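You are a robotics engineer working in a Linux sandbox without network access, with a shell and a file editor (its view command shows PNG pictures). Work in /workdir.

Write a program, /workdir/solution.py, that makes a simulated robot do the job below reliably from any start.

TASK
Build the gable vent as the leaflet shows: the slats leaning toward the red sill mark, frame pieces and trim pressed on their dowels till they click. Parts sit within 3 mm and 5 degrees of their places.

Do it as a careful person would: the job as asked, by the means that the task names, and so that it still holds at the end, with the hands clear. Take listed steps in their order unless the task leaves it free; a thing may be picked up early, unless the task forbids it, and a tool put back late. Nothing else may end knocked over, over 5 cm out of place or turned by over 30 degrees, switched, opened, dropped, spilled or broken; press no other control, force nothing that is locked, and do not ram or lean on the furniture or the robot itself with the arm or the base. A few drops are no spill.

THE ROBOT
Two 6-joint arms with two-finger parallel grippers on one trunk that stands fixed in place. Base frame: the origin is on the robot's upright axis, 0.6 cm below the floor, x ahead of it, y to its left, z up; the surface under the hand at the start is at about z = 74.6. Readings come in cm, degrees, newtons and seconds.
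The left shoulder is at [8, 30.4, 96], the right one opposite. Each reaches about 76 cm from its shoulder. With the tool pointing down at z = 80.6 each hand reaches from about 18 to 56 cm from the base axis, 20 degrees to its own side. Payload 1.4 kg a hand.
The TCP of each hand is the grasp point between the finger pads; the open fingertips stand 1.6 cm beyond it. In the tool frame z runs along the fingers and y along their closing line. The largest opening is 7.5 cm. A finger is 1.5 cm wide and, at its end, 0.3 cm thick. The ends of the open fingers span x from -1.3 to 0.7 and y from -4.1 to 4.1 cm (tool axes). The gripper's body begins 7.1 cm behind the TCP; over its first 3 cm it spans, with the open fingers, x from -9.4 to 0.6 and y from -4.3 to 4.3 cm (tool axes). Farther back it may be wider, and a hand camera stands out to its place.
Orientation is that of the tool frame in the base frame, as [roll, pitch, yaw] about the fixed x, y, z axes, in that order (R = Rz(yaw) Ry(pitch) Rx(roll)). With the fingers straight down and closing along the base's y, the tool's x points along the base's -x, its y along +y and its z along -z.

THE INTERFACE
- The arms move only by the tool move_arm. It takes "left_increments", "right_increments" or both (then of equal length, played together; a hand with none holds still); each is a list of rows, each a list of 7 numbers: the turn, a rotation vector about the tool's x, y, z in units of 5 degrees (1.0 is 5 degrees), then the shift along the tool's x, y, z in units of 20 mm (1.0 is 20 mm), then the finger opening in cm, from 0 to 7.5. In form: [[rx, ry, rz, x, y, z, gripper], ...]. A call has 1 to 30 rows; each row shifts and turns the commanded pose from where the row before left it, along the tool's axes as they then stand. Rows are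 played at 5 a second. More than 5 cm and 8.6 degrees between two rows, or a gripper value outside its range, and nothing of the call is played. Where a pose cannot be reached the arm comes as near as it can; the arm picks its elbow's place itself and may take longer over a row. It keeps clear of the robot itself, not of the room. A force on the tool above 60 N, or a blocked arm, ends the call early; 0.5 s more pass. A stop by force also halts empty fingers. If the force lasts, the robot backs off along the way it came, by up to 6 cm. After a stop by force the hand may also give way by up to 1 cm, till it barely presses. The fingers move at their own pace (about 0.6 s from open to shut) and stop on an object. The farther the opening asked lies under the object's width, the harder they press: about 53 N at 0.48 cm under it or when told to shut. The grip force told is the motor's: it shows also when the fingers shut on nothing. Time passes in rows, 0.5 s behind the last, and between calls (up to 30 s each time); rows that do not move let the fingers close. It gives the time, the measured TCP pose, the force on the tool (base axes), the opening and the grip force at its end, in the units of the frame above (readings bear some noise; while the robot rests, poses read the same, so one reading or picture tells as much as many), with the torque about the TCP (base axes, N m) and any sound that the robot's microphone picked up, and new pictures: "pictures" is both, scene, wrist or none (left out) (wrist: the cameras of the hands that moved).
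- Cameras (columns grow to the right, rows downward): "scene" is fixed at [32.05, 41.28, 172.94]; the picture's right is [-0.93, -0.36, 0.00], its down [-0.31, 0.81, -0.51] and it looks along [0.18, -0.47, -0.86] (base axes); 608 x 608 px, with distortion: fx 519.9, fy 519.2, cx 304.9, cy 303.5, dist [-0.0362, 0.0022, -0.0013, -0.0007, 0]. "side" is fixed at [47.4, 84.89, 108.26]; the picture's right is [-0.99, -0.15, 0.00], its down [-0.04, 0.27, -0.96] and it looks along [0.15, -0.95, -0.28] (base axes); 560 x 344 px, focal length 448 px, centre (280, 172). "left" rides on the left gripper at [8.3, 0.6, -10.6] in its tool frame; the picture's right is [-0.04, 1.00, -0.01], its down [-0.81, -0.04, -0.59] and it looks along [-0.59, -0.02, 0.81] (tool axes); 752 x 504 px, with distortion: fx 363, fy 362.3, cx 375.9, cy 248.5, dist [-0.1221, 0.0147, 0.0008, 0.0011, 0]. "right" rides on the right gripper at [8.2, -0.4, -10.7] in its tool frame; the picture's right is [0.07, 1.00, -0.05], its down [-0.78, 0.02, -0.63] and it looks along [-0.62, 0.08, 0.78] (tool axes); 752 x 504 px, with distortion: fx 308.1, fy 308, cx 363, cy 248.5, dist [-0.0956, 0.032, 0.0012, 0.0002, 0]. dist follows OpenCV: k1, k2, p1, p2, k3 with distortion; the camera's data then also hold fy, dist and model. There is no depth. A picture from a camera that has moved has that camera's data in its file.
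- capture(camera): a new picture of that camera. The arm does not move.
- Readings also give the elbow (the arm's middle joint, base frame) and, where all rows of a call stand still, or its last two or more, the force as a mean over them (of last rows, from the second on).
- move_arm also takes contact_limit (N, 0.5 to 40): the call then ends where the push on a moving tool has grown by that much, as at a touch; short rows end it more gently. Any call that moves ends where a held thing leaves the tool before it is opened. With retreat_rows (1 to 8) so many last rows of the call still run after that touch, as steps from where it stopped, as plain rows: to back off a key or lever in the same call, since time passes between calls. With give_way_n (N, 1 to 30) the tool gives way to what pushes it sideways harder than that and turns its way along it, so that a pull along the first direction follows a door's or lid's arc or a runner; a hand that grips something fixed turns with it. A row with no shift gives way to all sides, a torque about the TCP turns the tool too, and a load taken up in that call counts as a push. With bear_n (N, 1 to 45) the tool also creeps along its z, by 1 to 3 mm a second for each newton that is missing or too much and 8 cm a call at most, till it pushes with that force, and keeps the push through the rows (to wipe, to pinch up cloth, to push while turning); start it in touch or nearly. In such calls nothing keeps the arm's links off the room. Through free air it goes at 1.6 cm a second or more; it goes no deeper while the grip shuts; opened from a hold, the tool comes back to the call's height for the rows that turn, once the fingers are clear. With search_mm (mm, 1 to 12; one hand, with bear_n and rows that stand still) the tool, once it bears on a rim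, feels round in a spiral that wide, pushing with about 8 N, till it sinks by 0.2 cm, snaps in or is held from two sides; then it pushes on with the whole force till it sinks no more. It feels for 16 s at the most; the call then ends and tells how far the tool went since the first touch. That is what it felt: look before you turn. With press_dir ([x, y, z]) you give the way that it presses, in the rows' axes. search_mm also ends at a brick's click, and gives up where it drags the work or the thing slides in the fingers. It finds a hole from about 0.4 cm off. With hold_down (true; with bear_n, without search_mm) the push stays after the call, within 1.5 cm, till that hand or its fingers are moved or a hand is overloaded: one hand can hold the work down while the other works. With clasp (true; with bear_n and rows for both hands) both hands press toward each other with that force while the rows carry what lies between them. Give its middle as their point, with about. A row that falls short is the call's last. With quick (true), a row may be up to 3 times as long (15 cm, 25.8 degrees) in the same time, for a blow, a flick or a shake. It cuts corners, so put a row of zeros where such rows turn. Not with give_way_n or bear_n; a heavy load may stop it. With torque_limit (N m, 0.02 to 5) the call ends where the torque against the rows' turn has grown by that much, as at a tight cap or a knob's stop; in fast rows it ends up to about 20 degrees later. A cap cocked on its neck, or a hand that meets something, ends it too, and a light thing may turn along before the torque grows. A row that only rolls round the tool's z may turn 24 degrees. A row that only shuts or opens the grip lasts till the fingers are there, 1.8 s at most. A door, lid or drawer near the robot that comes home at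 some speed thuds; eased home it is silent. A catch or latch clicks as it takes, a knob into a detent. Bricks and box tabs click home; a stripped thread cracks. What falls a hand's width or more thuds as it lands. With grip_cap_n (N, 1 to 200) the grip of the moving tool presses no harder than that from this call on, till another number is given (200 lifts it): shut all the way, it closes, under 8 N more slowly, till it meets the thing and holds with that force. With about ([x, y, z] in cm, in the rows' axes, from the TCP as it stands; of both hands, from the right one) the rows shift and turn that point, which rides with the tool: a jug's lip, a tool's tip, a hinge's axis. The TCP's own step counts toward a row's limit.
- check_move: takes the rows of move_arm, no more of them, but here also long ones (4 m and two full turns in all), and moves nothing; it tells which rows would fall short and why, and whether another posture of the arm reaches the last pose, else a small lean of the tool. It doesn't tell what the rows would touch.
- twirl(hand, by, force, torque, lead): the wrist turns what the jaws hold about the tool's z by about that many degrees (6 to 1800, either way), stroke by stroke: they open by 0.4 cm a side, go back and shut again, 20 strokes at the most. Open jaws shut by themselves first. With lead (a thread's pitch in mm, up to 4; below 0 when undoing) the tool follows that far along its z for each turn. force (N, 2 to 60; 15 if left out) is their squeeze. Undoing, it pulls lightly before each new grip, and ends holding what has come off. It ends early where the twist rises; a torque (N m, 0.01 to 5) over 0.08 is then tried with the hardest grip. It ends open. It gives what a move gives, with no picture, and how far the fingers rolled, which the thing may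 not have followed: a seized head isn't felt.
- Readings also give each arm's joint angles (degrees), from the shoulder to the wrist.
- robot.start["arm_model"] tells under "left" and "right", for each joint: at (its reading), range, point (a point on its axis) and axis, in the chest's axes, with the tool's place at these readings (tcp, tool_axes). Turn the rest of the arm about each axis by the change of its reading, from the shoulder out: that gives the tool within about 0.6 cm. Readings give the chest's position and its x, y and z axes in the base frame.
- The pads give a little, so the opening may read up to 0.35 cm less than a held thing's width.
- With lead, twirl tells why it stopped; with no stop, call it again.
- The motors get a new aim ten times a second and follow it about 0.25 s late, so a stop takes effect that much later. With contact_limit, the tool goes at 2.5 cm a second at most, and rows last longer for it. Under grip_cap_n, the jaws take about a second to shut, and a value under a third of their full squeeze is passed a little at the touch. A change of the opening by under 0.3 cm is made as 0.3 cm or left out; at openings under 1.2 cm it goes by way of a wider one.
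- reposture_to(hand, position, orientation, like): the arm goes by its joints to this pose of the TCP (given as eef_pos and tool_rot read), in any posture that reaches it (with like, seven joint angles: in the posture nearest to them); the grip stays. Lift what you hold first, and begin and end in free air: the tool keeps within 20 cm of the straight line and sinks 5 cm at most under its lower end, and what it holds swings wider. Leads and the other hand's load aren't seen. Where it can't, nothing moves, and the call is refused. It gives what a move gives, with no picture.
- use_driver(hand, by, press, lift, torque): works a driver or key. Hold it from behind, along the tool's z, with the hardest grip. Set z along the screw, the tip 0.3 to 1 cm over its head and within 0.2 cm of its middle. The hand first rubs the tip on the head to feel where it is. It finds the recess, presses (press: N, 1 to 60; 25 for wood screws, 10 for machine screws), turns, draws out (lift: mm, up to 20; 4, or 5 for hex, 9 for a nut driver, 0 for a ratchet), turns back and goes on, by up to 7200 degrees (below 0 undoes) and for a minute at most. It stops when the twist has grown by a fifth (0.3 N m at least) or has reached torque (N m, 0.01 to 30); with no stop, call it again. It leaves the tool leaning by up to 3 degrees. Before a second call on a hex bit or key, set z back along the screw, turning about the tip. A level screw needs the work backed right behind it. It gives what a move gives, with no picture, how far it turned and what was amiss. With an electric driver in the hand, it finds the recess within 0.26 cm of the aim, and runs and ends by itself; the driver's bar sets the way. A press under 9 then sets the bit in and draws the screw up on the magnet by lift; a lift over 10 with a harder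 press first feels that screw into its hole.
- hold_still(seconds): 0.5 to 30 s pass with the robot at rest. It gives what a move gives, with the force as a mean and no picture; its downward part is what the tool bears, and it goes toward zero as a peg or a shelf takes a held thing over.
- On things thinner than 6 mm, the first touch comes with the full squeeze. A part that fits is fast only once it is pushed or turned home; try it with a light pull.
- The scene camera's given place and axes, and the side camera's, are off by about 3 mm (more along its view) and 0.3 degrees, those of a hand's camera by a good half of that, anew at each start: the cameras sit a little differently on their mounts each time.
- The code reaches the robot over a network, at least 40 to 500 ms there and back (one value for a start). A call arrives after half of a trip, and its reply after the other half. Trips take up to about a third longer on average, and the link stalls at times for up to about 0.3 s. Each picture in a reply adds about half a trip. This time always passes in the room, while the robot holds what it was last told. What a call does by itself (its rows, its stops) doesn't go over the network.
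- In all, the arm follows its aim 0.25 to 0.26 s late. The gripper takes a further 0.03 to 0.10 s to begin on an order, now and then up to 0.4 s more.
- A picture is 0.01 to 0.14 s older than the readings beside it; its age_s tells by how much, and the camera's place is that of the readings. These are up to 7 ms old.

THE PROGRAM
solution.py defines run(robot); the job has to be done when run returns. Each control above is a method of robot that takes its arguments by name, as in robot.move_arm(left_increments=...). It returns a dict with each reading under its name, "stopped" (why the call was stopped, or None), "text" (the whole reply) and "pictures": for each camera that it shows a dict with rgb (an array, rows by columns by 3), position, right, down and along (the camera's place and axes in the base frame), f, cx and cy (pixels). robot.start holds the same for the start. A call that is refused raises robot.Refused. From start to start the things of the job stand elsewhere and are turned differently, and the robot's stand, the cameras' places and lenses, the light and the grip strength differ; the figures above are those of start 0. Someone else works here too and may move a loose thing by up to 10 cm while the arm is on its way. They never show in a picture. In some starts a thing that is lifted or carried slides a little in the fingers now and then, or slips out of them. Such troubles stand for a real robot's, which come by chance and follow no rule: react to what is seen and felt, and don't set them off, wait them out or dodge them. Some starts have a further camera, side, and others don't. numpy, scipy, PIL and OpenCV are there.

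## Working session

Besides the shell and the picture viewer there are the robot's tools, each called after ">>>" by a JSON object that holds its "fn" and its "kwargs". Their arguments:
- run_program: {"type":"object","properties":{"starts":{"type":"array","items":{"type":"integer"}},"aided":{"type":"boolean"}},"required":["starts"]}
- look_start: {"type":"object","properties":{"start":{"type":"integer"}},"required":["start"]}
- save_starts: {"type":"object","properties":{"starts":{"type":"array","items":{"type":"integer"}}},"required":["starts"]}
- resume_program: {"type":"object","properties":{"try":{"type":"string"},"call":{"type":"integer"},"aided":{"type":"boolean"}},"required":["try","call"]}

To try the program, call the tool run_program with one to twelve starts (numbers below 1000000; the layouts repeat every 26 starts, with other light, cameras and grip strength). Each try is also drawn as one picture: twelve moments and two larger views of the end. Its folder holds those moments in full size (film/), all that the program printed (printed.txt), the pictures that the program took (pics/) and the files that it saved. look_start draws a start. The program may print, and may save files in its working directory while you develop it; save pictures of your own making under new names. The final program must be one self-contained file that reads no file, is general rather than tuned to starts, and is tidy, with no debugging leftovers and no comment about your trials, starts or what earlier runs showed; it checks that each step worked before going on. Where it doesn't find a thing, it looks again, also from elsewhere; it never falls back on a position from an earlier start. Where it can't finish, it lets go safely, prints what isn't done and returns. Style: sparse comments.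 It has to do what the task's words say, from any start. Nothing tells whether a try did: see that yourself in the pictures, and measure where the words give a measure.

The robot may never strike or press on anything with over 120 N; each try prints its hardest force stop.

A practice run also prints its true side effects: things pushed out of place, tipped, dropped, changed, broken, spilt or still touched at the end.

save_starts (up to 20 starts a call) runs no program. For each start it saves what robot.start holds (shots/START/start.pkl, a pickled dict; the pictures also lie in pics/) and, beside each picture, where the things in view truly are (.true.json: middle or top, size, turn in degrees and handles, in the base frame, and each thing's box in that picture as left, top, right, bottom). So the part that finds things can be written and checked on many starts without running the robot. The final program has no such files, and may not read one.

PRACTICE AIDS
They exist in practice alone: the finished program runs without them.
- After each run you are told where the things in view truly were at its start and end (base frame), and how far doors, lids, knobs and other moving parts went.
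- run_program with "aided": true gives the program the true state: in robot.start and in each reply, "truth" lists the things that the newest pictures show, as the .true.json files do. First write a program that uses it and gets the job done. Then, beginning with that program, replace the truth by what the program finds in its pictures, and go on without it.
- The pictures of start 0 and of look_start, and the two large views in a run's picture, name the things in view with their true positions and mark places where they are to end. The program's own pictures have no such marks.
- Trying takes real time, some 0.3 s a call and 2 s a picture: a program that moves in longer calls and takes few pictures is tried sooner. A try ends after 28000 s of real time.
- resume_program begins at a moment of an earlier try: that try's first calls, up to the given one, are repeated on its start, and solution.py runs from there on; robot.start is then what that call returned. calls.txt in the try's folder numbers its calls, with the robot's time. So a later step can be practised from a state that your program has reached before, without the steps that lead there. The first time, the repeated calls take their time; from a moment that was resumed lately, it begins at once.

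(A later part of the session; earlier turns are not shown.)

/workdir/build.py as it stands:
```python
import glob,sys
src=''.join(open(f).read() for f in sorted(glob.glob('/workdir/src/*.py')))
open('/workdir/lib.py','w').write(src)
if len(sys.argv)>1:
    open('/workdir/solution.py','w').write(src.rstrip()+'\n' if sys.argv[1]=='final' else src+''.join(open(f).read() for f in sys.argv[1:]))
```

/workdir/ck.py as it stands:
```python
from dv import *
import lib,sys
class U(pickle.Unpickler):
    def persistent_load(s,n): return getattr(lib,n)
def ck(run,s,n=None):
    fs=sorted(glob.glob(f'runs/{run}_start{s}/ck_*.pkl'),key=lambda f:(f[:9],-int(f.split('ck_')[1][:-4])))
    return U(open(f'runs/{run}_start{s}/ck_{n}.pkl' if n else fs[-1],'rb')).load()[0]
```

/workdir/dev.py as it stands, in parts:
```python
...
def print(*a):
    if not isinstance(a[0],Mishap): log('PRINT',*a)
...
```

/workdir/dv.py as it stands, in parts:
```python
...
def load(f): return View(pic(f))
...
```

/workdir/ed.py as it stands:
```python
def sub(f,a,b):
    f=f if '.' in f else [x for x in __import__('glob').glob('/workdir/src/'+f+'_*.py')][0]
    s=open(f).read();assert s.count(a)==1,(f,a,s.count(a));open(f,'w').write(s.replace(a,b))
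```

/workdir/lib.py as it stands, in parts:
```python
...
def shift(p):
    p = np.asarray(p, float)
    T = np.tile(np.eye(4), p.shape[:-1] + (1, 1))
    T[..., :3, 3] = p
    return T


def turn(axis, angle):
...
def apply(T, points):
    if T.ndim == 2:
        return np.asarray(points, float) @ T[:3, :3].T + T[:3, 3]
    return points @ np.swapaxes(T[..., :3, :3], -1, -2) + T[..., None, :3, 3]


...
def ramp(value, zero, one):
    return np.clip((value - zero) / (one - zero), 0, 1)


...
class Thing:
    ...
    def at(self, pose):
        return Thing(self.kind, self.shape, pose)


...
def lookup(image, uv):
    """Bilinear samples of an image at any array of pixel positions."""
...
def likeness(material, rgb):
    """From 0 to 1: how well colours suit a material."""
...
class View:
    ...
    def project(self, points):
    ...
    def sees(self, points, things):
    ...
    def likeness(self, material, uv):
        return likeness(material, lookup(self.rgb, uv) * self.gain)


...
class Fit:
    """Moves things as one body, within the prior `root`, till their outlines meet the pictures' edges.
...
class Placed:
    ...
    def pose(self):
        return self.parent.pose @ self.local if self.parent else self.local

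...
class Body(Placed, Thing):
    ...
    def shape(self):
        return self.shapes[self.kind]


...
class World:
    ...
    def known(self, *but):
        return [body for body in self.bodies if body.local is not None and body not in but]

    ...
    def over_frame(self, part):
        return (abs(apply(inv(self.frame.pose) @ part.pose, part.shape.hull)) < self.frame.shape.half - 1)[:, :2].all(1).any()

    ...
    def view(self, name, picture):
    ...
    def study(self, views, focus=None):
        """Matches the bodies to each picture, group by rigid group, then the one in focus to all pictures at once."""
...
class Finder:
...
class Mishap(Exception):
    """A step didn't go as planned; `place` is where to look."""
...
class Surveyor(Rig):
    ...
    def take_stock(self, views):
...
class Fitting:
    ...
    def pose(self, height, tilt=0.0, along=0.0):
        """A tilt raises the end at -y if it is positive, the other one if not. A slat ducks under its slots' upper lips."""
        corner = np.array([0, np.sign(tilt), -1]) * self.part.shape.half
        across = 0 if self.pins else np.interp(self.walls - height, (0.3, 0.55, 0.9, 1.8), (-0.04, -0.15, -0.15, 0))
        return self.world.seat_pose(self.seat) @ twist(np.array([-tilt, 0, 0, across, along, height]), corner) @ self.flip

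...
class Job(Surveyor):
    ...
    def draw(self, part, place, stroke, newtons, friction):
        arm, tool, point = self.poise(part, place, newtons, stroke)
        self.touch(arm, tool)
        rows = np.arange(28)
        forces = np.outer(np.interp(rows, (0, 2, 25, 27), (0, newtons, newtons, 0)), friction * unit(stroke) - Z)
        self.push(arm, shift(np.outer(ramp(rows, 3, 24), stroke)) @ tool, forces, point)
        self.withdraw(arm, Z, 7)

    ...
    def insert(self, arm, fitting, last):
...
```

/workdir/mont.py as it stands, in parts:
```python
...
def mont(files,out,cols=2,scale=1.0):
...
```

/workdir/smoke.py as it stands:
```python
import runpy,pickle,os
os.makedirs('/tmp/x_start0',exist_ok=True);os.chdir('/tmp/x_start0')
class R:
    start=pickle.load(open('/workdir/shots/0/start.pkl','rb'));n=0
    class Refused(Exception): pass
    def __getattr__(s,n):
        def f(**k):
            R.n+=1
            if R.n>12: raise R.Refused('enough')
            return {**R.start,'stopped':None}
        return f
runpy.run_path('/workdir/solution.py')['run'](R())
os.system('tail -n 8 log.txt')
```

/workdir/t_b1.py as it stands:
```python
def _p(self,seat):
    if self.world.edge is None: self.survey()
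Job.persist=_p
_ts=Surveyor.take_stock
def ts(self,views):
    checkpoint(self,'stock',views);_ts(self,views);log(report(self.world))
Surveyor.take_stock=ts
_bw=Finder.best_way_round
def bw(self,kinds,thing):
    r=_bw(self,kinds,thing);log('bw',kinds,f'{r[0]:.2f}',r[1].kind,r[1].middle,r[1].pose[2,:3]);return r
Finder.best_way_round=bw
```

```bash
cd /workdir && cat > /tmp/e.py <<'EOF'
import sys;sys.path.insert(0,'/workdir')
from ck import *
job,views=U(open('runs/068_start730/ck_66.pkl','rb')).load()
w=job.world
print({(k is w.overhead):v for k,v in w.gains.items()},list(w.gains.values()))
w.study(views)
F=Finder(w,views)
others=[b.at(b.pose) for b in w.known()]
T=[Thing('right jamb',w.shapes['right jamb'],shift((37.1,27.0,78.0))@turn('z',97)),Thing('left jamb',w.shapes['left jamb'],shift((31.65,32.2,76.85))@turn('z',90)@turn('y',-90))]
res=[]
for t in T:
    best=None
    for a in range(-12,13,4):
      for fl in (0,180):
        f=Fit(views,[t.at(shift(t.middle)@turn('z',a+fl)@shift(-t.middle)@t.pose)],others,np.diag((2,2,1.5,.3,.3,.25)))
        if best is None or f.quality>best.quality: best=f
    th=t.at(best.pose);res.append(th)
    print(t.kind,best.quality,best.met,th.middle,th.pose[:3,:3].round(2).tolist())
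    for v in views:
        pts=apply(th.pose,th.shape.patches[0][1]*th.shape.half);s=v.sees(pts,others)
        if s.any():
            uv=v.project(pts)[s];print('  ',v.arm and v.arm.side,s.sum(),v.likeness('pine',uv).mean().round(2),np.percentile(lookup(v.rgb,uv),[20,50,80],axis=0).round().tolist())
ims=[draw(v,res,others,2,True) for v in views if v.sees(apply(res[0].pose,res[0].shape.hull),others).any()]
import inspect,mont as M;print(inspect.getsource(M))
mont(ims,2)
EOF
python3 - < /tmp/e.py
```

```text
{False: array([0.9, 1. , 1.1]), True: array([0.93, 1.  , 1.07])} [array([0.92, 1.  , 1.09]), array([0.93, 1.  , 1.07]), array([0.9, 1. , 1.1])]
right jamb 0.4975476014793912 [[389.08 780.  ]
 [ 99.49 163.02]] [37.08 26.89 78.01] [[-0.12, -0.99, 0.0], [0.99, -0.12, -0.01], [0.01, 0.0, 1.0]]
   None 54 0.89 [[252.0, 216.0, 152.0], [254.0, 237.0, 173.0], [255.0, 247.0, 194.0]]
   left 54 0.71 [[154.0, 114.0, 67.0], [181.0, 135.0, 83.0], [254.0, 253.0, 221.0]]
   right 33 1.0 [[98.0, 75.0, 50.0], [140.0, 108.0, 75.0], [158.0, 122.0, 84.0]]
   left 36 0.54 [[192.0, 143.0, 93.0], [246.0, 219.0, 175.0], [255.0, 255.0, 252.0]]
   left 54 0.14 [[254.0, 253.0, 190.0], [254.0, 254.0, 206.0], [255.0, 255.0, 234.0]]
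   left 54 0.18 [[254.0, 250.0, 180.0], [255.0, 254.0, 192.0], [255.0, 255.0, 198.0]]
   right 49 0.92 [[143.0, 112.0, 75.0], [161.0, 126.0, 86.0], [184.0, 146.0, 103.0]]
   right 5 1.0 [[144.0, 112.0, 73.0], [148.0, 117.0, 75.0], [153.0, 119.0, 78.0]]
left jamb 0.3554376614498275 [[ 356.15 1000.  ]
 [ 109.02  306.56]] [31.66 32.18 76.81] [[0.0, 1.0, -0.08], [-0.01, 0.08, 1.0], [1.0, -0.0, 0.01]]
   None 54 0.98 [[238.0, 198.0, 137.0], [254.0, 233.0, 169.0], [255.0, 240.0, 181.0]]
   left 54 0.4 [[226.0, 186.0, 126.0], [253.0, 251.0, 212.0], [255.0, 255.0, 235.0]]
   right 42 0.93 [[147.0, 111.0, 75.0], [157.0, 124.0, 86.0], [242.0, 230.0, 180.0]]
   left 44 0.34 [[224.0, 183.0, 130.0], [254.0, 254.0, 244.0], [255.0, 255.0, 254.0]]
   left 42 0.26 [[252.0, 211.0, 139.0], [254.0, 254.0, 195.0], [255.0, 255.0, 209.0]]
   left 54 0.28 [[243.0, 210.0, 142.0], [254.0, 254.0, 188.0], [255.0, 255.0, 195.0]]
   left 54 0.26 [[253.0, 230.0, 156.0], [254.0, 254.0, 193.0], [255.0, 255.0, 198.0]]
   right 36 0.57 [[178.0, 140.0, 94.0], [212.0, 192.0, 162.0], [242.0, 243.0, 227.0]]
import sys,cv2,numpy as np,os
def mont(files,out,cols=2,scale=1.0):
    ims=[]
    for f in files:
        im=cv2.imread(f) if isinstance(f,str) else f.copy()
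        im=cv2.resize(im,None,fx=scale,fy=scale,interpolation=cv2.INTER_AREA if scale<1 else cv2.INTER_CUBIC)
        if isinstance(f,str): cv2.putText(im,os.path.basename(f)[:-4],(4,14),0,.5,(0,255,255),1)
        ims.append(im)
    H=max(i.shape[0] for i in ims);W=max(i.shape[1] for i in ims);n=-(-len(ims)//cols)
    M=np.zeros((H*n,W*cols,3),np.uint8)
    for k,i in enumerate(ims): M[k//cols*H:k//cols*H+i.shape[0],k%cols*W:k%cols*W+i.shape[1]]=i
    cv2.imwrite(out,M)
if __name__=='__main__': mont(sys.argv[3:],'/workdir/v/m.png',int(sys.argv[1]),float(sys.argv[2]))
Traceback (most recent call last):
  File "<stdin>", line 25, in <module>
  File "/workdir/mont.py", line 12, in mont
    cv2.imwrite(out,M)
    ~~~~~~~~~~~^^^^^^^
cv2.error: OpenCV(4.12.0) :-1: error: (-5:Bad argument) in function 'imwrite'
> Overload resolution failed:
>  - Expected 'filename' to be a str or path-like object
>  - Expected 'filename' to be a str or path-like object
```

```bash
cd /workdir && sed -i "s#^mont(ims,2)#mont(ims,'v/m.png',2,0.9)#; /inspect/d" /tmp/e.py && python3 - < /tmp/e.py >/dev/null
```

```text
(no output)
```

View /workdir/v/m.png

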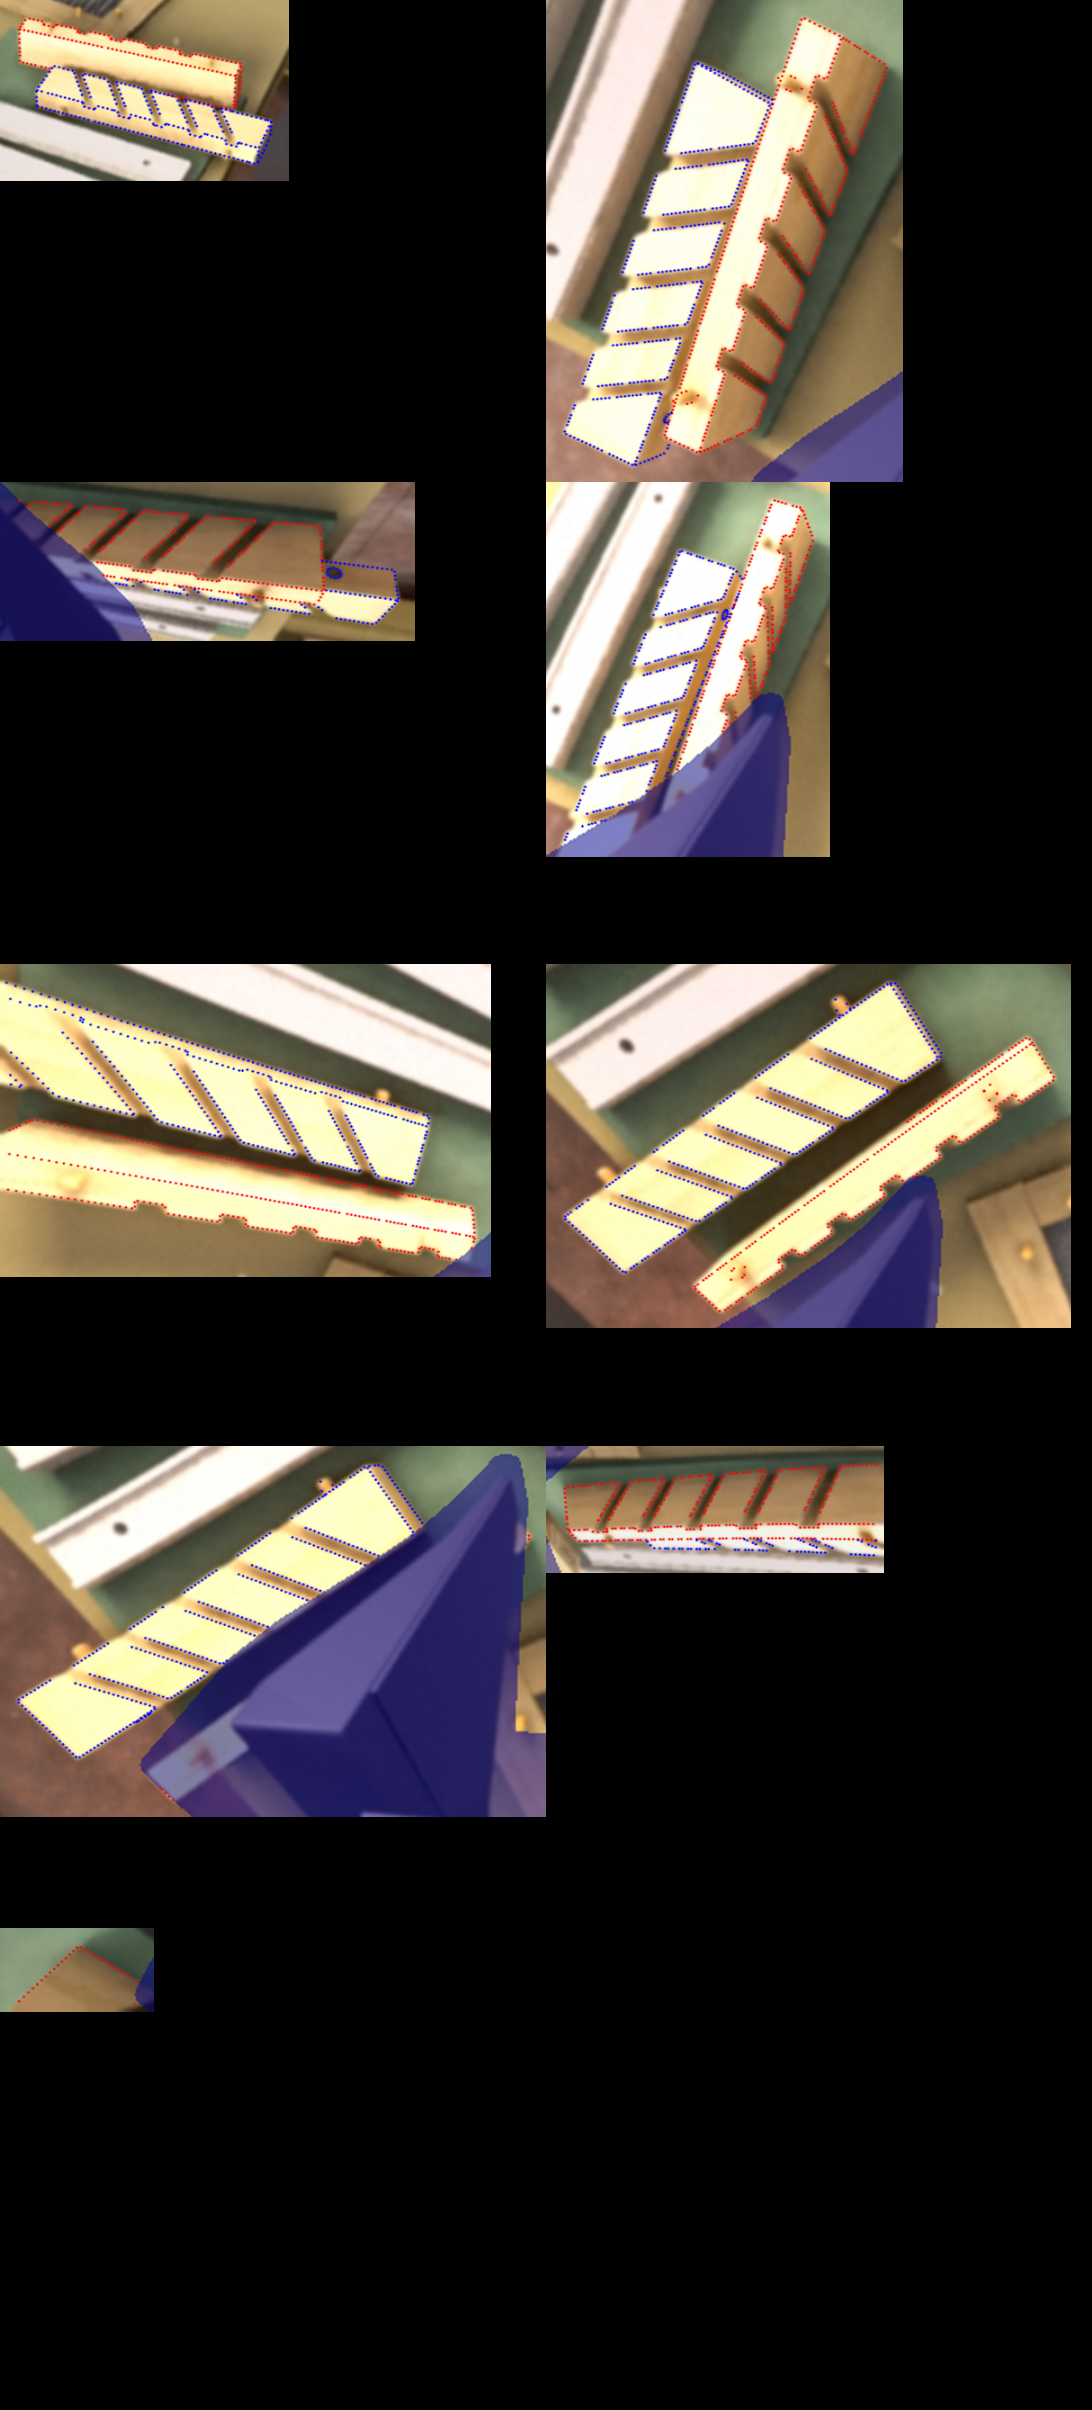

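```bash
cd /workdir && grep -n "gain" src/*.py | grep -v again && grep -n "def ramp" -A4 src/a_geometry.py && grep -n "no grasp on" -B22 -A6 src/j_job.py src/g_plan.py | cut -c1-170
```

```text
src/c_vision.py:41:        self.rgb, self.gain, self.size = np.uint8(smooth + 0.49), 1, np.array(smooth.shape[1::-1])
src/c_vision.py:65:        gain = 1 + r * (k1 + r * (k2 + r * k3))
src/c_vision.py:66:        u = x * gain + near * (2 * p1 * x * y + p2 * (r + 2 * x * x))
src/c_vision.py:67:        v = y * gain + near * (2 * p2 * x * y + p1 * (r + 2 * y * y))
src/c_vision.py:97:        return likeness(material, lookup(self.rgb, uv) * self.gain)
src/d_arm.py:32:            gain = np.linalg.solve(H @ self.cov @ H.T + np.eye(len(z)), H @ self.cov).T
src/d_arm.py:33:            step = gain @ (z + H @ total) - total
src/d_arm.py:37:        self.cov = self.cov - gain @ H @ self.cov
src/e_world.py:40:        self.edge, self.farthest, self.gains, self.homes = None, 62, {}, {}
src/e_world.py:81:        view.gain = self.gains.get(view.camera, 1)
src/e_world.py:89:        for camera in {view.camera for view in views} - set(self.gains):
src/e_world.py:93:                self.gains[camera] = np.clip(np.median(greys[:, 1:2] / (greys + 0.1), 0) * SCREEN_TINT, 0.8, 1.25)
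src/e_world.py:95:                    view.gain = self.gains[camera]
src/f_finding.py:14:        colour = view.rgb * view.gain @ OPPONENT.T
src/f_finding.py:31:            like, layers = np.float32(likeness(material, np.float32(self.view.rgb * self.view.gain))), []
src/g_plan.py:507:            gain = lens.free(lens.project(apply(inv(cameras), points)), 15) * 25 / np.maximum(norm(rays), 17)
src/g_plan.py:508:            gain = gain * np.maximum((unit(rays) * normals).sum(-1), 0) ** 2
src/g_plan.py:512:                gain = gain * ((offsets ** 2).sum(-1) - along ** 2 > (ROUGH_RADII + 0.5) ** 2).all(-1)
src/g_plan.py:513:            return np.maximum(gain, seen)
src/g_plan.py:515:        def blindness(gain):
src/g_plan.py:516:            return 30 * (1 - np.sqrt(gain).mean(1))
src/g_plan.py:538:            gain = sharpness(cameras, True)
src/g_plan.py:539:            if costs[0] < 12 + blindness(gain):
src/g_plan.py:541:        return (q[0], gain[0]) if costs[0] < NO + blindness(gain) else (None, seen)
101:def ramp(value, zero, one):
102-    return np.clip((value - zero) / (one - zero), 0, 1)
103-
104-
105-def in_batches(function, items, size):
src/j_job.py-188-            if tight:
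src/j_job.py-189-                self.survey()
src/j_job.py-190-
src/j_job.py-191-    def reseat(self):
src/j_job.py-192-        """A pull may undo a click: presses the pieces that have been held since theirs, once the table backs them."""
src/j_job.py-193-        for part in () if any(arm.held for arm in self.arms.values()) else list(self.tugged):
src/j_job.py-194-            place = part.shape.holes[0] * X + part.shape.boxes[0].sum(0) * Z
src/j_job.py-195-            if self.world.inland(apply(part.pose, place)) > 2:
src/j_job.py-196-                most, earlier = self.tugged.pop(part), self.clicked
src/j_job.py-197-                try:
src/j_job.py-198-                    self.bear(*self.poise(part, place, most * 0.7), range(12, most + 1, 8), till_click=False)
src/j_job.py-199-                finally:
src/j_job.py-200-                    self.clicked = earlier
src/j_job.py-201-                self.check(part, 0.5)
src/j_job.py-202-
src/j_job.py-203-    def fetch(self, seat):
src/j_job.py-204-        parts = [part for part in self.world.known() if part.kind == seat.kind and not part.fixed]
src/j_job.py-205-        parts = [part for part in parts if self.world.over_frame(part)] or parts
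src/j_job.py-206-        options = [(grasp, part) for part in parts if (grasp := self.planner.first_grasp(part, seat)) and grasp.cost < NO]
src/j_job.py-207-        if not options:
src/j_job.py-208-            if parts and self.surveyed:
src/j_job.py-209-                self.draw(parts[0], *self.planner.stroking(parts[0]), 4, 0.3)
src/j_job.py:210:            raise Mishap(f"no grasp on a {seat.kind}", parts[0].middle if parts else None)
src/j_job.py-211-        grasp, part = min(options, key=lambda o: o[0].cost)
src/j_job.py-212-        self.close_on(part, grasp)
src/j_job.py-213-        self.lift(grasp.arm, grasp)
src/j_job.py-214-        return grasp.arm
src/j_job.py-215-
src/j_job.py-216-    def poise(self, part, place, newtons, stroke=0 * Z):
```

```bash
cd /workdir && cat ed.py un.py; ls runs | tr '\n' ' '; ls shots | tr '\n' ' '
```

```text
def sub(f,a,b):
    f=f if '.' in f else [x for x in __import__('glob').glob('/workdir/src/'+f+'_*.py')][0]
    s=open(f).read();assert s.count(a)==1,(f,a,s.count(a));open(f,'w').write(s.replace(a,b))
import ast,re,collections
s=open('/workdir/solution.py').read();t=ast.parse(s)
c=collections.Counter(re.findall(r'[A-Za-z_]\w*',s))
for n in ast.walk(t):
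    if isinstance(n,(ast.FunctionDef,ast.ClassDef)) and c[n.name]<2 and n.name!='run' and n.name[:2]!='__': print('unused def',n.name)
    if isinstance(n,ast.Name) and isinstance(n.ctx,ast.Store) and c[n.id]<2: print('unused name',n.id,n.lineno)
loads={n.attr for n in ast.walk(t) if isinstance(n,ast.Attribute) and isinstance(n.ctx,ast.Load)}
print('attrs never read',{n.attr for n in ast.walk(t) if isinstance(n,ast.Attribute) and isinstance(n.ctx,ast.Store)}-loads)
for f in ast.walk(t):
    if isinstance(f,ast.FunctionDef):
        st={n.id for n in ast.walk(f) if isinstance(n,ast.Name) and isinstance(n.ctx,ast.Store)}|{a.arg for a in f.args.args}
        ld={n.id for n in ast.walk(f) if isinstance(n,ast.Name) and isinstance(n.ctx,ast.Load)}
        if st-ld-{'_','self'}: print(f.name,st-ld-{'_','self'})
003_start0 004_start0 005_start0 006_start0 007_start1 008_start1 009_start0 009_start1 009_start10 009_start11 009_start2 009_start3 009_start4 009_start5 009_start6 009_start7 009_start8 009_start9 010_start0 010_start1 010_start8 011_start18 012_start18 013_start18 014_start18 015_start18 016_start18 017_start18 018_start13 018_start18 019_start18 020_start0 020_start13 020_start18 021_start0 021_start13 021_start18 022_start12 022_start14 022_start21 022_start25 023_start13 023_start18 023_start21 024_start13 024_start18 024_start21 025_start21 026_start0 026_start1 026_start2 026_start3 026_start4 026_start5 026_start6 026_start7 027_start12 027_start15 027_start16 027_start21 027_start24 027_start3 027_start4 027_start6 028_start10 028_start11 028_start14 028_start16 028_start17 028_start24 028_start3 028_start4 028_start8 028_start9 029_start19 029_start20 029_start22 029_start23 029_start25 029_start27 029_start28 029_start34 029_start39 029_start44 030_start26 030_start31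 030_start32 030_start33 030_start38 030_start41 030_start47 030_start49 030_start51 030_start53 031_start31 032_start53 033_start54 033_start55 033_start57 033_start60 033_start64 033_start65 033_start67 033_start70 033_start77 033_start79 035_start56 035_start58 035_start59 035_start61 035_start62 035_start63 035_start66 035_start68 035_start78 035_start80 036_start105 036_start106 036_start69 036_start71 036_start72 036_start73 036_start74 036_start75 036_start76 036_start96 037_start74 038_start74 039_start130 039_start131 039_start132 039_start133 039_start134 039_start135 039_start136 039_start137 039_start138 039_start139 040_start157 040_start159 040_start160 040_start161 040_start162 040_start168 040_start171 040_start174 040_start178 040_start181 041_start182 041_start184 041_start186 041_start188 041_start189 041_start191 041_start197 041_start201 041_start214 041_start240 042_start240 043_start171 044_start261 044_start263 044_start266 044_start268 044_start270 044_start271 044_start274 044_start276 044_start277 044_start292 045_start314 045_start318 045_start322 045_start325 045_start332 045_start333 045_start335 045_start336 045_start344 045_start370 046_start313 046_start316 046_start324 046_start330 046_start331 046_start334 046_start337 046_start348 046_start396 047_start405 047_start416 047_start419 047_start421 047_start423 047_start424 047_start425 047_start427 047_start430 047_start433 049_start521 049_start522 049_start524 049_start526 049_start528 049_start530 049_start532 049_start534 049_start538 049_start541 050_start547 050_start554 050_start564 051_start547 051_start554 052_start547 052_start554 053_start313 054_start313 055_start547 055_start549 055_start551 055_start561 055_start562 055_start573 056_start575 056_start577 056_start588 056_start599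 056_start625 057_start651 057_start653 057_start656 057_start657 057_start659 057_start661 057_start665 057_start667 057_start670 057_start674 058_start396 059_start396 060_start656 061_start656 062_start656 063_start15 063_start201 063_start261 063_start292 063_start344 063_start599 063_start625 063_start65 063_start656 063_start682 064_start702 064_start707 064_start708 064_start715 064_start718 064_start721 064_start724 064_start725 064_start727 065_start743 066_start708 067_start729 067_start730 067_start731 067_start734 067_start736 067_start739 067_start742 067_start745 067_start749 067_start760 068_start730 0 1 10 11 12 13 14 15 16 17 18 19 2 20 21 22 23 24 25 26 27 28 29 3 30 31 4 419 5 500 501 502 503 504 505 506 507 508 510 511 512 513 514 515 516 517 518 54 6 60 7 77 79 8 9 # Notes (dev only)
```

```bash
cd /workdir && cp -r src /tmp/src_ctx16_a && cat > /tmp/e1.py <<'EOF'
import sys;sys.path.insert(0,'/workdir')
from ed import sub
sub('c','''    def likeness(self, material, uv):
        return likeness(material, lookup(self.rgb, uv) * self.gain)
''','''    def balanced(self, rgb):
        """Colours without the camera's cast; an overexposed channel shows none, and stays as it is."""
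        return np.float32(rgb * (1 + (self.gain - 1) * ramp(np.float32(rgb), 253, 240)))

    def likeness(self, material, uv):
        return likeness(material, self.balanced(lookup(self.rgb, uv)))
''')
sub('f','np.float32(likeness(material, np.float32(self.view.rgb * self.view.gain)))','np.float32(likeness(material, self.view.balanced(self.view.rgb)))')
sub('j','''        parts = [part for part in parts if self.world.over_frame(part)] or parts
''','''        if not parts:
            raise Mishap(f"no {seat.kind} is to be seen")
        parts = [part for part in parts if self.world.over_frame(part)] or parts
''')
sub('j','''            if parts and self.surveyed:
''','''            if self.surveyed:
''')
sub('j','parts[0].middle if parts else None)','parts[0].middle)')
EOF
python3 - < /tmp/e1.py && python3 build.py && grep -n "class Mishap" -A8 src/*.py && python3 - < /tmp/e.py && cat > /tmp/e2.py <<'EOF'
import sys;sys.path.insert(0,'/workdir')
from ck import *
_bw=Finder.best_way_round
def bw(self,kinds,thing):
    r=_bw(self,kinds,thing);print('bw',f'{r[0]:.2f}',r[1].kind,r[1].middle,r[1].pose[2,:3]);return r
Finder.best_way_round=bw
job,views=U(open('runs/068_start730/ck_40.pkl','rb')).load()
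job.take_stock(views)
print([b.kind for b in job.world.bodies if b.local is None])
EOF
python3 - < /tmp/e2.py
```

```text
src/h_motion.py:4:class Mishap(Exception):
src/h_motion.py-5-    """A step didn't go as planned; `place` is where to look."""
src/h_motion.py-6-
src/h_motion.py-7-    def __init__(self, what, place=None):
src/h_motion.py-8-        super().__init__(what)
src/h_motion.py-9-        self.place = place
src/h_motion.py-10-
src/h_motion.py-11-
src/h_motion.py-12-class Halt(Mishap):
{False: array([0.9, 1. , 1.1]), True: array([0.93, 1.  , 1.07])} [array([0.92, 1.  , 1.09]), array([0.93, 1.  , 1.07]), array([0.9, 1. , 1.1])]
right jamb 0.6361382868753374 [[497.46 780.  ]
 [111.88 161.82]] [37.08 26.89 78.01] [[-0.12, -0.99, 0.0], [0.99, -0.13, -0.01], [0.01, 0.0, 1.0]]
   None 54 1.0 [[252.0, 216.0, 152.0], [254.0, 237.0, 173.0], [255.0, 247.0, 194.0]]
   left 54 0.9 [[154.0, 114.0, 67.0], [181.0, 135.0, 84.0], [254.0, 253.0, 221.0]]
   right 33 1.0 [[98.0, 75.0, 50.0], [140.0, 108.0, 75.0], [158.0, 122.0, 84.0]]
   left 36 0.73 [[192.0, 143.0, 93.0], [246.0, 220.0, 176.0], [255.0, 255.0, 252.0]]
   left 54 0.8 [[254.0, 253.0, 190.0], [254.0, 254.0, 206.0], [255.0, 255.0, 234.0]]
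   left 54 1.0 [[254.0, 250.0, 180.0], [255.0, 254.0, 192.0], [255.0, 255.0, 198.0]]
   right 49 0.92 [[143.0, 112.0, 75.0], [161.0, 126.0, 86.0], [184.0, 146.0, 103.0]]
   right 5 1.0 [[144.0, 112.0, 73.0], [147.0, 117.0, 75.0], [153.0, 119.0, 77.0]]
left jamb 0.5279126764919826 [[ 528.97 1000.  ]
 [ 177.52  306.37]] [31.66 32.18 76.82] [[0.0, 1.0, -0.08], [-0.01, 0.08, 1.0], [1.0, -0.0, 0.01]]
   None 54 1.0 [[238.0, 198.0, 137.0], [254.0, 233.0, 169.0], [255.0, 240.0, 181.0]]
   left 54 0.67 [[226.0, 186.0, 126.0], [253.0, 251.0, 212.0], [255.0, 255.0, 235.0]]
   right 42 1.0 [[147.0, 111.0, 75.0], [157.0, 124.0, 86.0], [242.0, 230.0, 180.0]]
   left 44 0.57 [[224.0, 182.0, 129.0], [254.0, 254.0, 242.0], [255.0, 255.0, 254.0]]
   left 42 1.0 [[252.0, 210.0, 139.0], [254.0, 254.0, 195.0], [255.0, 255.0, 209.0]]
   left 54 1.0 [[244.0, 211.0, 143.0], [254.0, 254.0, 188.0], [255.0, 255.0, 195.0]]
   left 54 1.0 [[253.0, 231.0, 157.0], [254.0, 254.0, 192.0], [255.0, 255.0, 198.0]]
   right 36 0.58 [[178.0, 140.0, 94.0], [212.0, 193.0, 162.0], [242.0, 243.0, 227.0]]
bw 0.53 board [ 47.83 -26.27  75.25] [-0.  0.  1.]
bw 0.53 board [ 47.83 -26.28  75.25] [-0.  0.  1.]
bw 0.52 board [38.46 36.43 75.26] [-0. -0.  1.]
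bw 0.52 board [38.46 36.44 75.26] [-0. -0.  1.]
bw 0.54 left jamb [31.6  32.26 76.9 ] [ 1. -0.  0.]
bw 0.54 left jamb [31.6  32.26 76.9 ] [ 1. -0.  0.]
bw 0.70 slat [ 48.48 -21.67  78.2 ] [-0.01  0.    1.  ]
bw 0.74 slat [ 38.01 -23.13  78.17] [0.01 0.   1.  ]
bw 0.78 slat [ 41.52 -22.63  78.17] [-0. -0.  1.]
bw 0.70 slat [ 48.48 -21.67  78.21] [ 0.01 -0.    1.  ]
bw 0.80 slat [ 45.03 -22.15  78.2 ] [-0.02 -0.    1.  ]
bw 0.70 slat [ 48.48 -21.67  78.21] [ 0.01 -0.    1.  ]
bw 0.82 slat [ 48.49 -21.67  78.2 ] [-0.01  0.    1.  ]
bw 0.72 slat [ 34.53 -23.62  78.18] [-0. -0.  1.]
bw 0.72 slat [ 34.53 -23.62  78.18] [-0. -0.  1.]
bw 0.72 slat [ 34.53 -23.62  78.18] [-0. -0.  1.]
bw 0.71 long trim [38.06 39.65 76.4 ] [-0.01  0.01  1.  ]
bw 0.76 long trim [40.01 45.9  76.39] [-0.01  0.    1.  ]
bw 0.71 long trim [38.06 39.65 76.4 ] [-0.01  0.01  1.  ]
bw 0.33 long trim [82.25 17.31 75.61] [ 0.04 -0.    1.  ]
bw 0.80 rail [ 51.83 -21.39  78.04] [0. 0. 1.]
bw 0.80 rail [ 51.83 -21.39  78.04] [0. 0. 1.]
bw 0.74 rail [ 56.5  -19.28  78.03] [ 0.01 -0.    1.  ]
bw 0.74 rail [ 56.5  -19.28  78.03] [ 0.01 -0.    1.  ]
bw 0.67 short trim [ 38.71 -39.01  76.39] [ 0.03 -0.    1.  ]
bw 0.67 short trim [ 38.71 -39.01  76.39] [ 0.03 -0.    1.  ]
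bw 0.76 short trim [ 68.32 -32.16  76.07] [0.02 0.07 1.  ]
bw 0.75 short trim [ 68.32 -32.16  76.06] [-0.02 -0.07  1.  ]
bw 0.55 left jamb [31.65 32.14 76.87] [ 1. -0.  0.]
bw 0.55 left jamb [31.65 32.14 76.88] [ 1. -0.  0.]
bw 0.64 right jamb [37.08 26.86 78.05] [0.01 0.   1.  ]
bw 0.64 right jamb [37.08 26.86 78.05] [0.01 0.   1.  ]
[]
```

```bash
cd /workdir && cat > /tmp/e3.py <<'EOF'
import glob,cv2,numpy as np,os
seen={}
for d in sorted(glob.glob('/workdir/runs/*')):
    s=int(d.split('start')[-1])
    if s in seen: continue
    row=[]
    for cam in('left','right','scene'):
        fs=sorted(glob.glob(d+f'/pics/*_{cam}.png'))[:7]
        if len(fs)<3: break
        c=[]
        for f in fs:
            im=cv2.imread(f)[::2,::2];c.append(((im[...,1]>251)).mean())
        row.append(np.mean(c)*100)
    if len(row)==3: seen[s]=(d[-12:],row)
print(len(seen))
for s,(d,r) in sorted(seen.items(),key=lambda x:-max(x[1][1]))[:25]: print(d,np.round(r,1))
print(seen.get(730))
EOF
python3 - < /tmp/e3.py; cat rp.py sv.py
```

```text
52
055_start549 [ 0.2  3.4 10. ]
057_start665 [7.9 1.4 0. ]
067_start730 [7.7 2.  5.2]
056_start599 [0.8 1.5 7.5]
063_start292 [6.5 2.8 5.2]
067_start760 [6.1 0.7 3.2]
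056_start625 [5.2 3.8 0. ]
057_start653 [5. 0. 0.]
059_start396 [2.1 4.5 0.6]
064_start708 [4.4 0.5 2.8]
064_start724 [0.  3.4 4.3]
064_start707 [1.3 0.  4. ]
067_start749 [2.3 3.6 0. ]
067_start729 [0.  1.  3.4]
057_start659 [0.  0.9 3.1]
064_start721 [3.1 0.5 1. ]
055_start562 [3.  1.  2.6]
063_start201 [0.7 1.1 2.9]
055_start561 [2.8 0.  2.2]
064_start718 [0.  2.8 1.4]
050_start564 [2.7 2.2 0.9]
056_start577 [0.5 2.7 0. ]
057_start674 [0.  0.1 2.6]
050_start547 [0.  2.6 1.2]
/063_start65 [2.5 0.9 0. ]
('067_start730', [np.float64(7.661353548511604), np.float64(1.955028465286824), np.float64(5.169327512861099)])
# replays the survey of a recorded run with the current code
from dv import *
import lib,tr,json,sys,resource,time
from PIL import Image
class Replay:
    class Refused(Exception): pass
    def __init__(s,d):
        s.d=d;s.R=list(rec(d));s.i=0;s.pics=sorted(glob.glob(d+'/pics/*.png'),key=lambda f:int(f.split('/')[-1].split('_')[0]))
        s.start=pickle.load(open(d+'/start.pkl','rb')) if glob.glob(d+'/start.pkl') else pickle.load(open(f"shots/{d.split('start')[-1]}/start.pkl",'rb'))
        s.pics=[p for p in s.pics if not p.split('/')[-1].startswith('000')]
    def nxt(s,n): return next(j for j in range(s.i,len(s.R)) if s.R[j][1]==n)
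    def move_arm(s,**k): return s.R[s.nxt('hold_still')][3]
    def hold_still(s,**k): s.i=s.nxt('hold_still')+1;return s.R[s.i-1][3]
    def capture(s,camera):
        f=s.pics.pop(0);assert camera in f,(camera,f)
        p=json.load(open(f[:-4]+'.json'));p['rgb']=np.array(Image.open(f).convert('RGB'));return {'pictures':{camera:p}}
def mb(): return resource.getrusage(0).ru_maxrss//1024,round(time.process_time())
if __name__=='__main__':
    job=lib.Job(Replay(sys.argv[1]));print(mb());job.survey();print(mb())
    T,sz=from_truth(tr.truth(int(sys.argv[1].split('start')[-1])));w=job.world
    off=w.frame.middle-[x for x in T if x.kind=='frame'][0].middle
    print([b.middle-off for b in w.boards],[t['centre'] for t in tr.truth(int(sys.argv[1].split('start')[-1])) if 'board' in t['name']])
    g,way=job.planner.frame_move(job.steps);print(mb(),way[-1,:3,3],heading(way[-1,:2,0]),w.edge)
    job.planner.first_grasp(w.parts[0],job.seats[0]);print(mb())
# sv.py dirs... : replays first surveys with the current lib
import os;os.environ['OMP_NUM_THREADS']=os.environ['OPENBLAS_NUM_THREADS']='1'
from rp import *
import multiprocessing as mp
cv2.setNumThreads(1)
def one(d):
    job=lib.Job(Replay(d));w=job.world;fl=[]
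    job.watch=lambda arm,p,n,h,seen=0,*a:seen;job.park=lambda *a:None
    sr=w.set_right;w.set_right=lambda v,b:sr(v,b) and fl.append(b)
    ts=job.take_stock
    def once(v): ts(v);raise StopIteration
    job.take_stock=once
    try: job.survey()
    except StopIteration: pass
    except Exception as e: return d+' '+repr(e)
    T,sz=from_truth(tr.truth(int(d.split('start')[-1])%26));o='';ft=[x for x in T if x.kind=='frame'][0];off=w.frame.middle-ft.middle
    for b in w.bodies:
        if b.local is None: o+=f' [{b.kind} NONE]';continue
        x=min((x for x in T if x.kind==b.kind),key=lambda x:norm(x.middle-b.middle),default=b)
        dd=norm(x.middle+off-b.middle);a=min(apart(b.pose@f,x.pose)[1] for f in b.shape.flips);t=getattr(x,'tilt',0)
        o+=f' {b.kind[:2]}{b.grade*100:.0f}'
        if t>45: o+=f'<{"F" if b in fl else ""}{b.right_way_up:.2f},{(x.middle+off-b.middle)@b.pose[:3,2]:+.1f}>'
        elif dd>.7 or abs(a-t)>4 or b in fl or len(b.shape.dowels)==2 and b.right_way_up<1: o+=f'({dd:.1f},{a:.0f}/{t:.0f},{b.right_way_up:.1f})'
    return d[5:]+o
if __name__=='__main__':
    with mp.Pool(2) as p:
        for r in p.imap(one,sys.argv[1:]): print(r,flush=True)
```

```bash
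cd /workdir && python3 build.py dev.py t_b1.py && python3 smoke.py | tail -1
```

```text
 12 END 0s 1cpu MB 153
```

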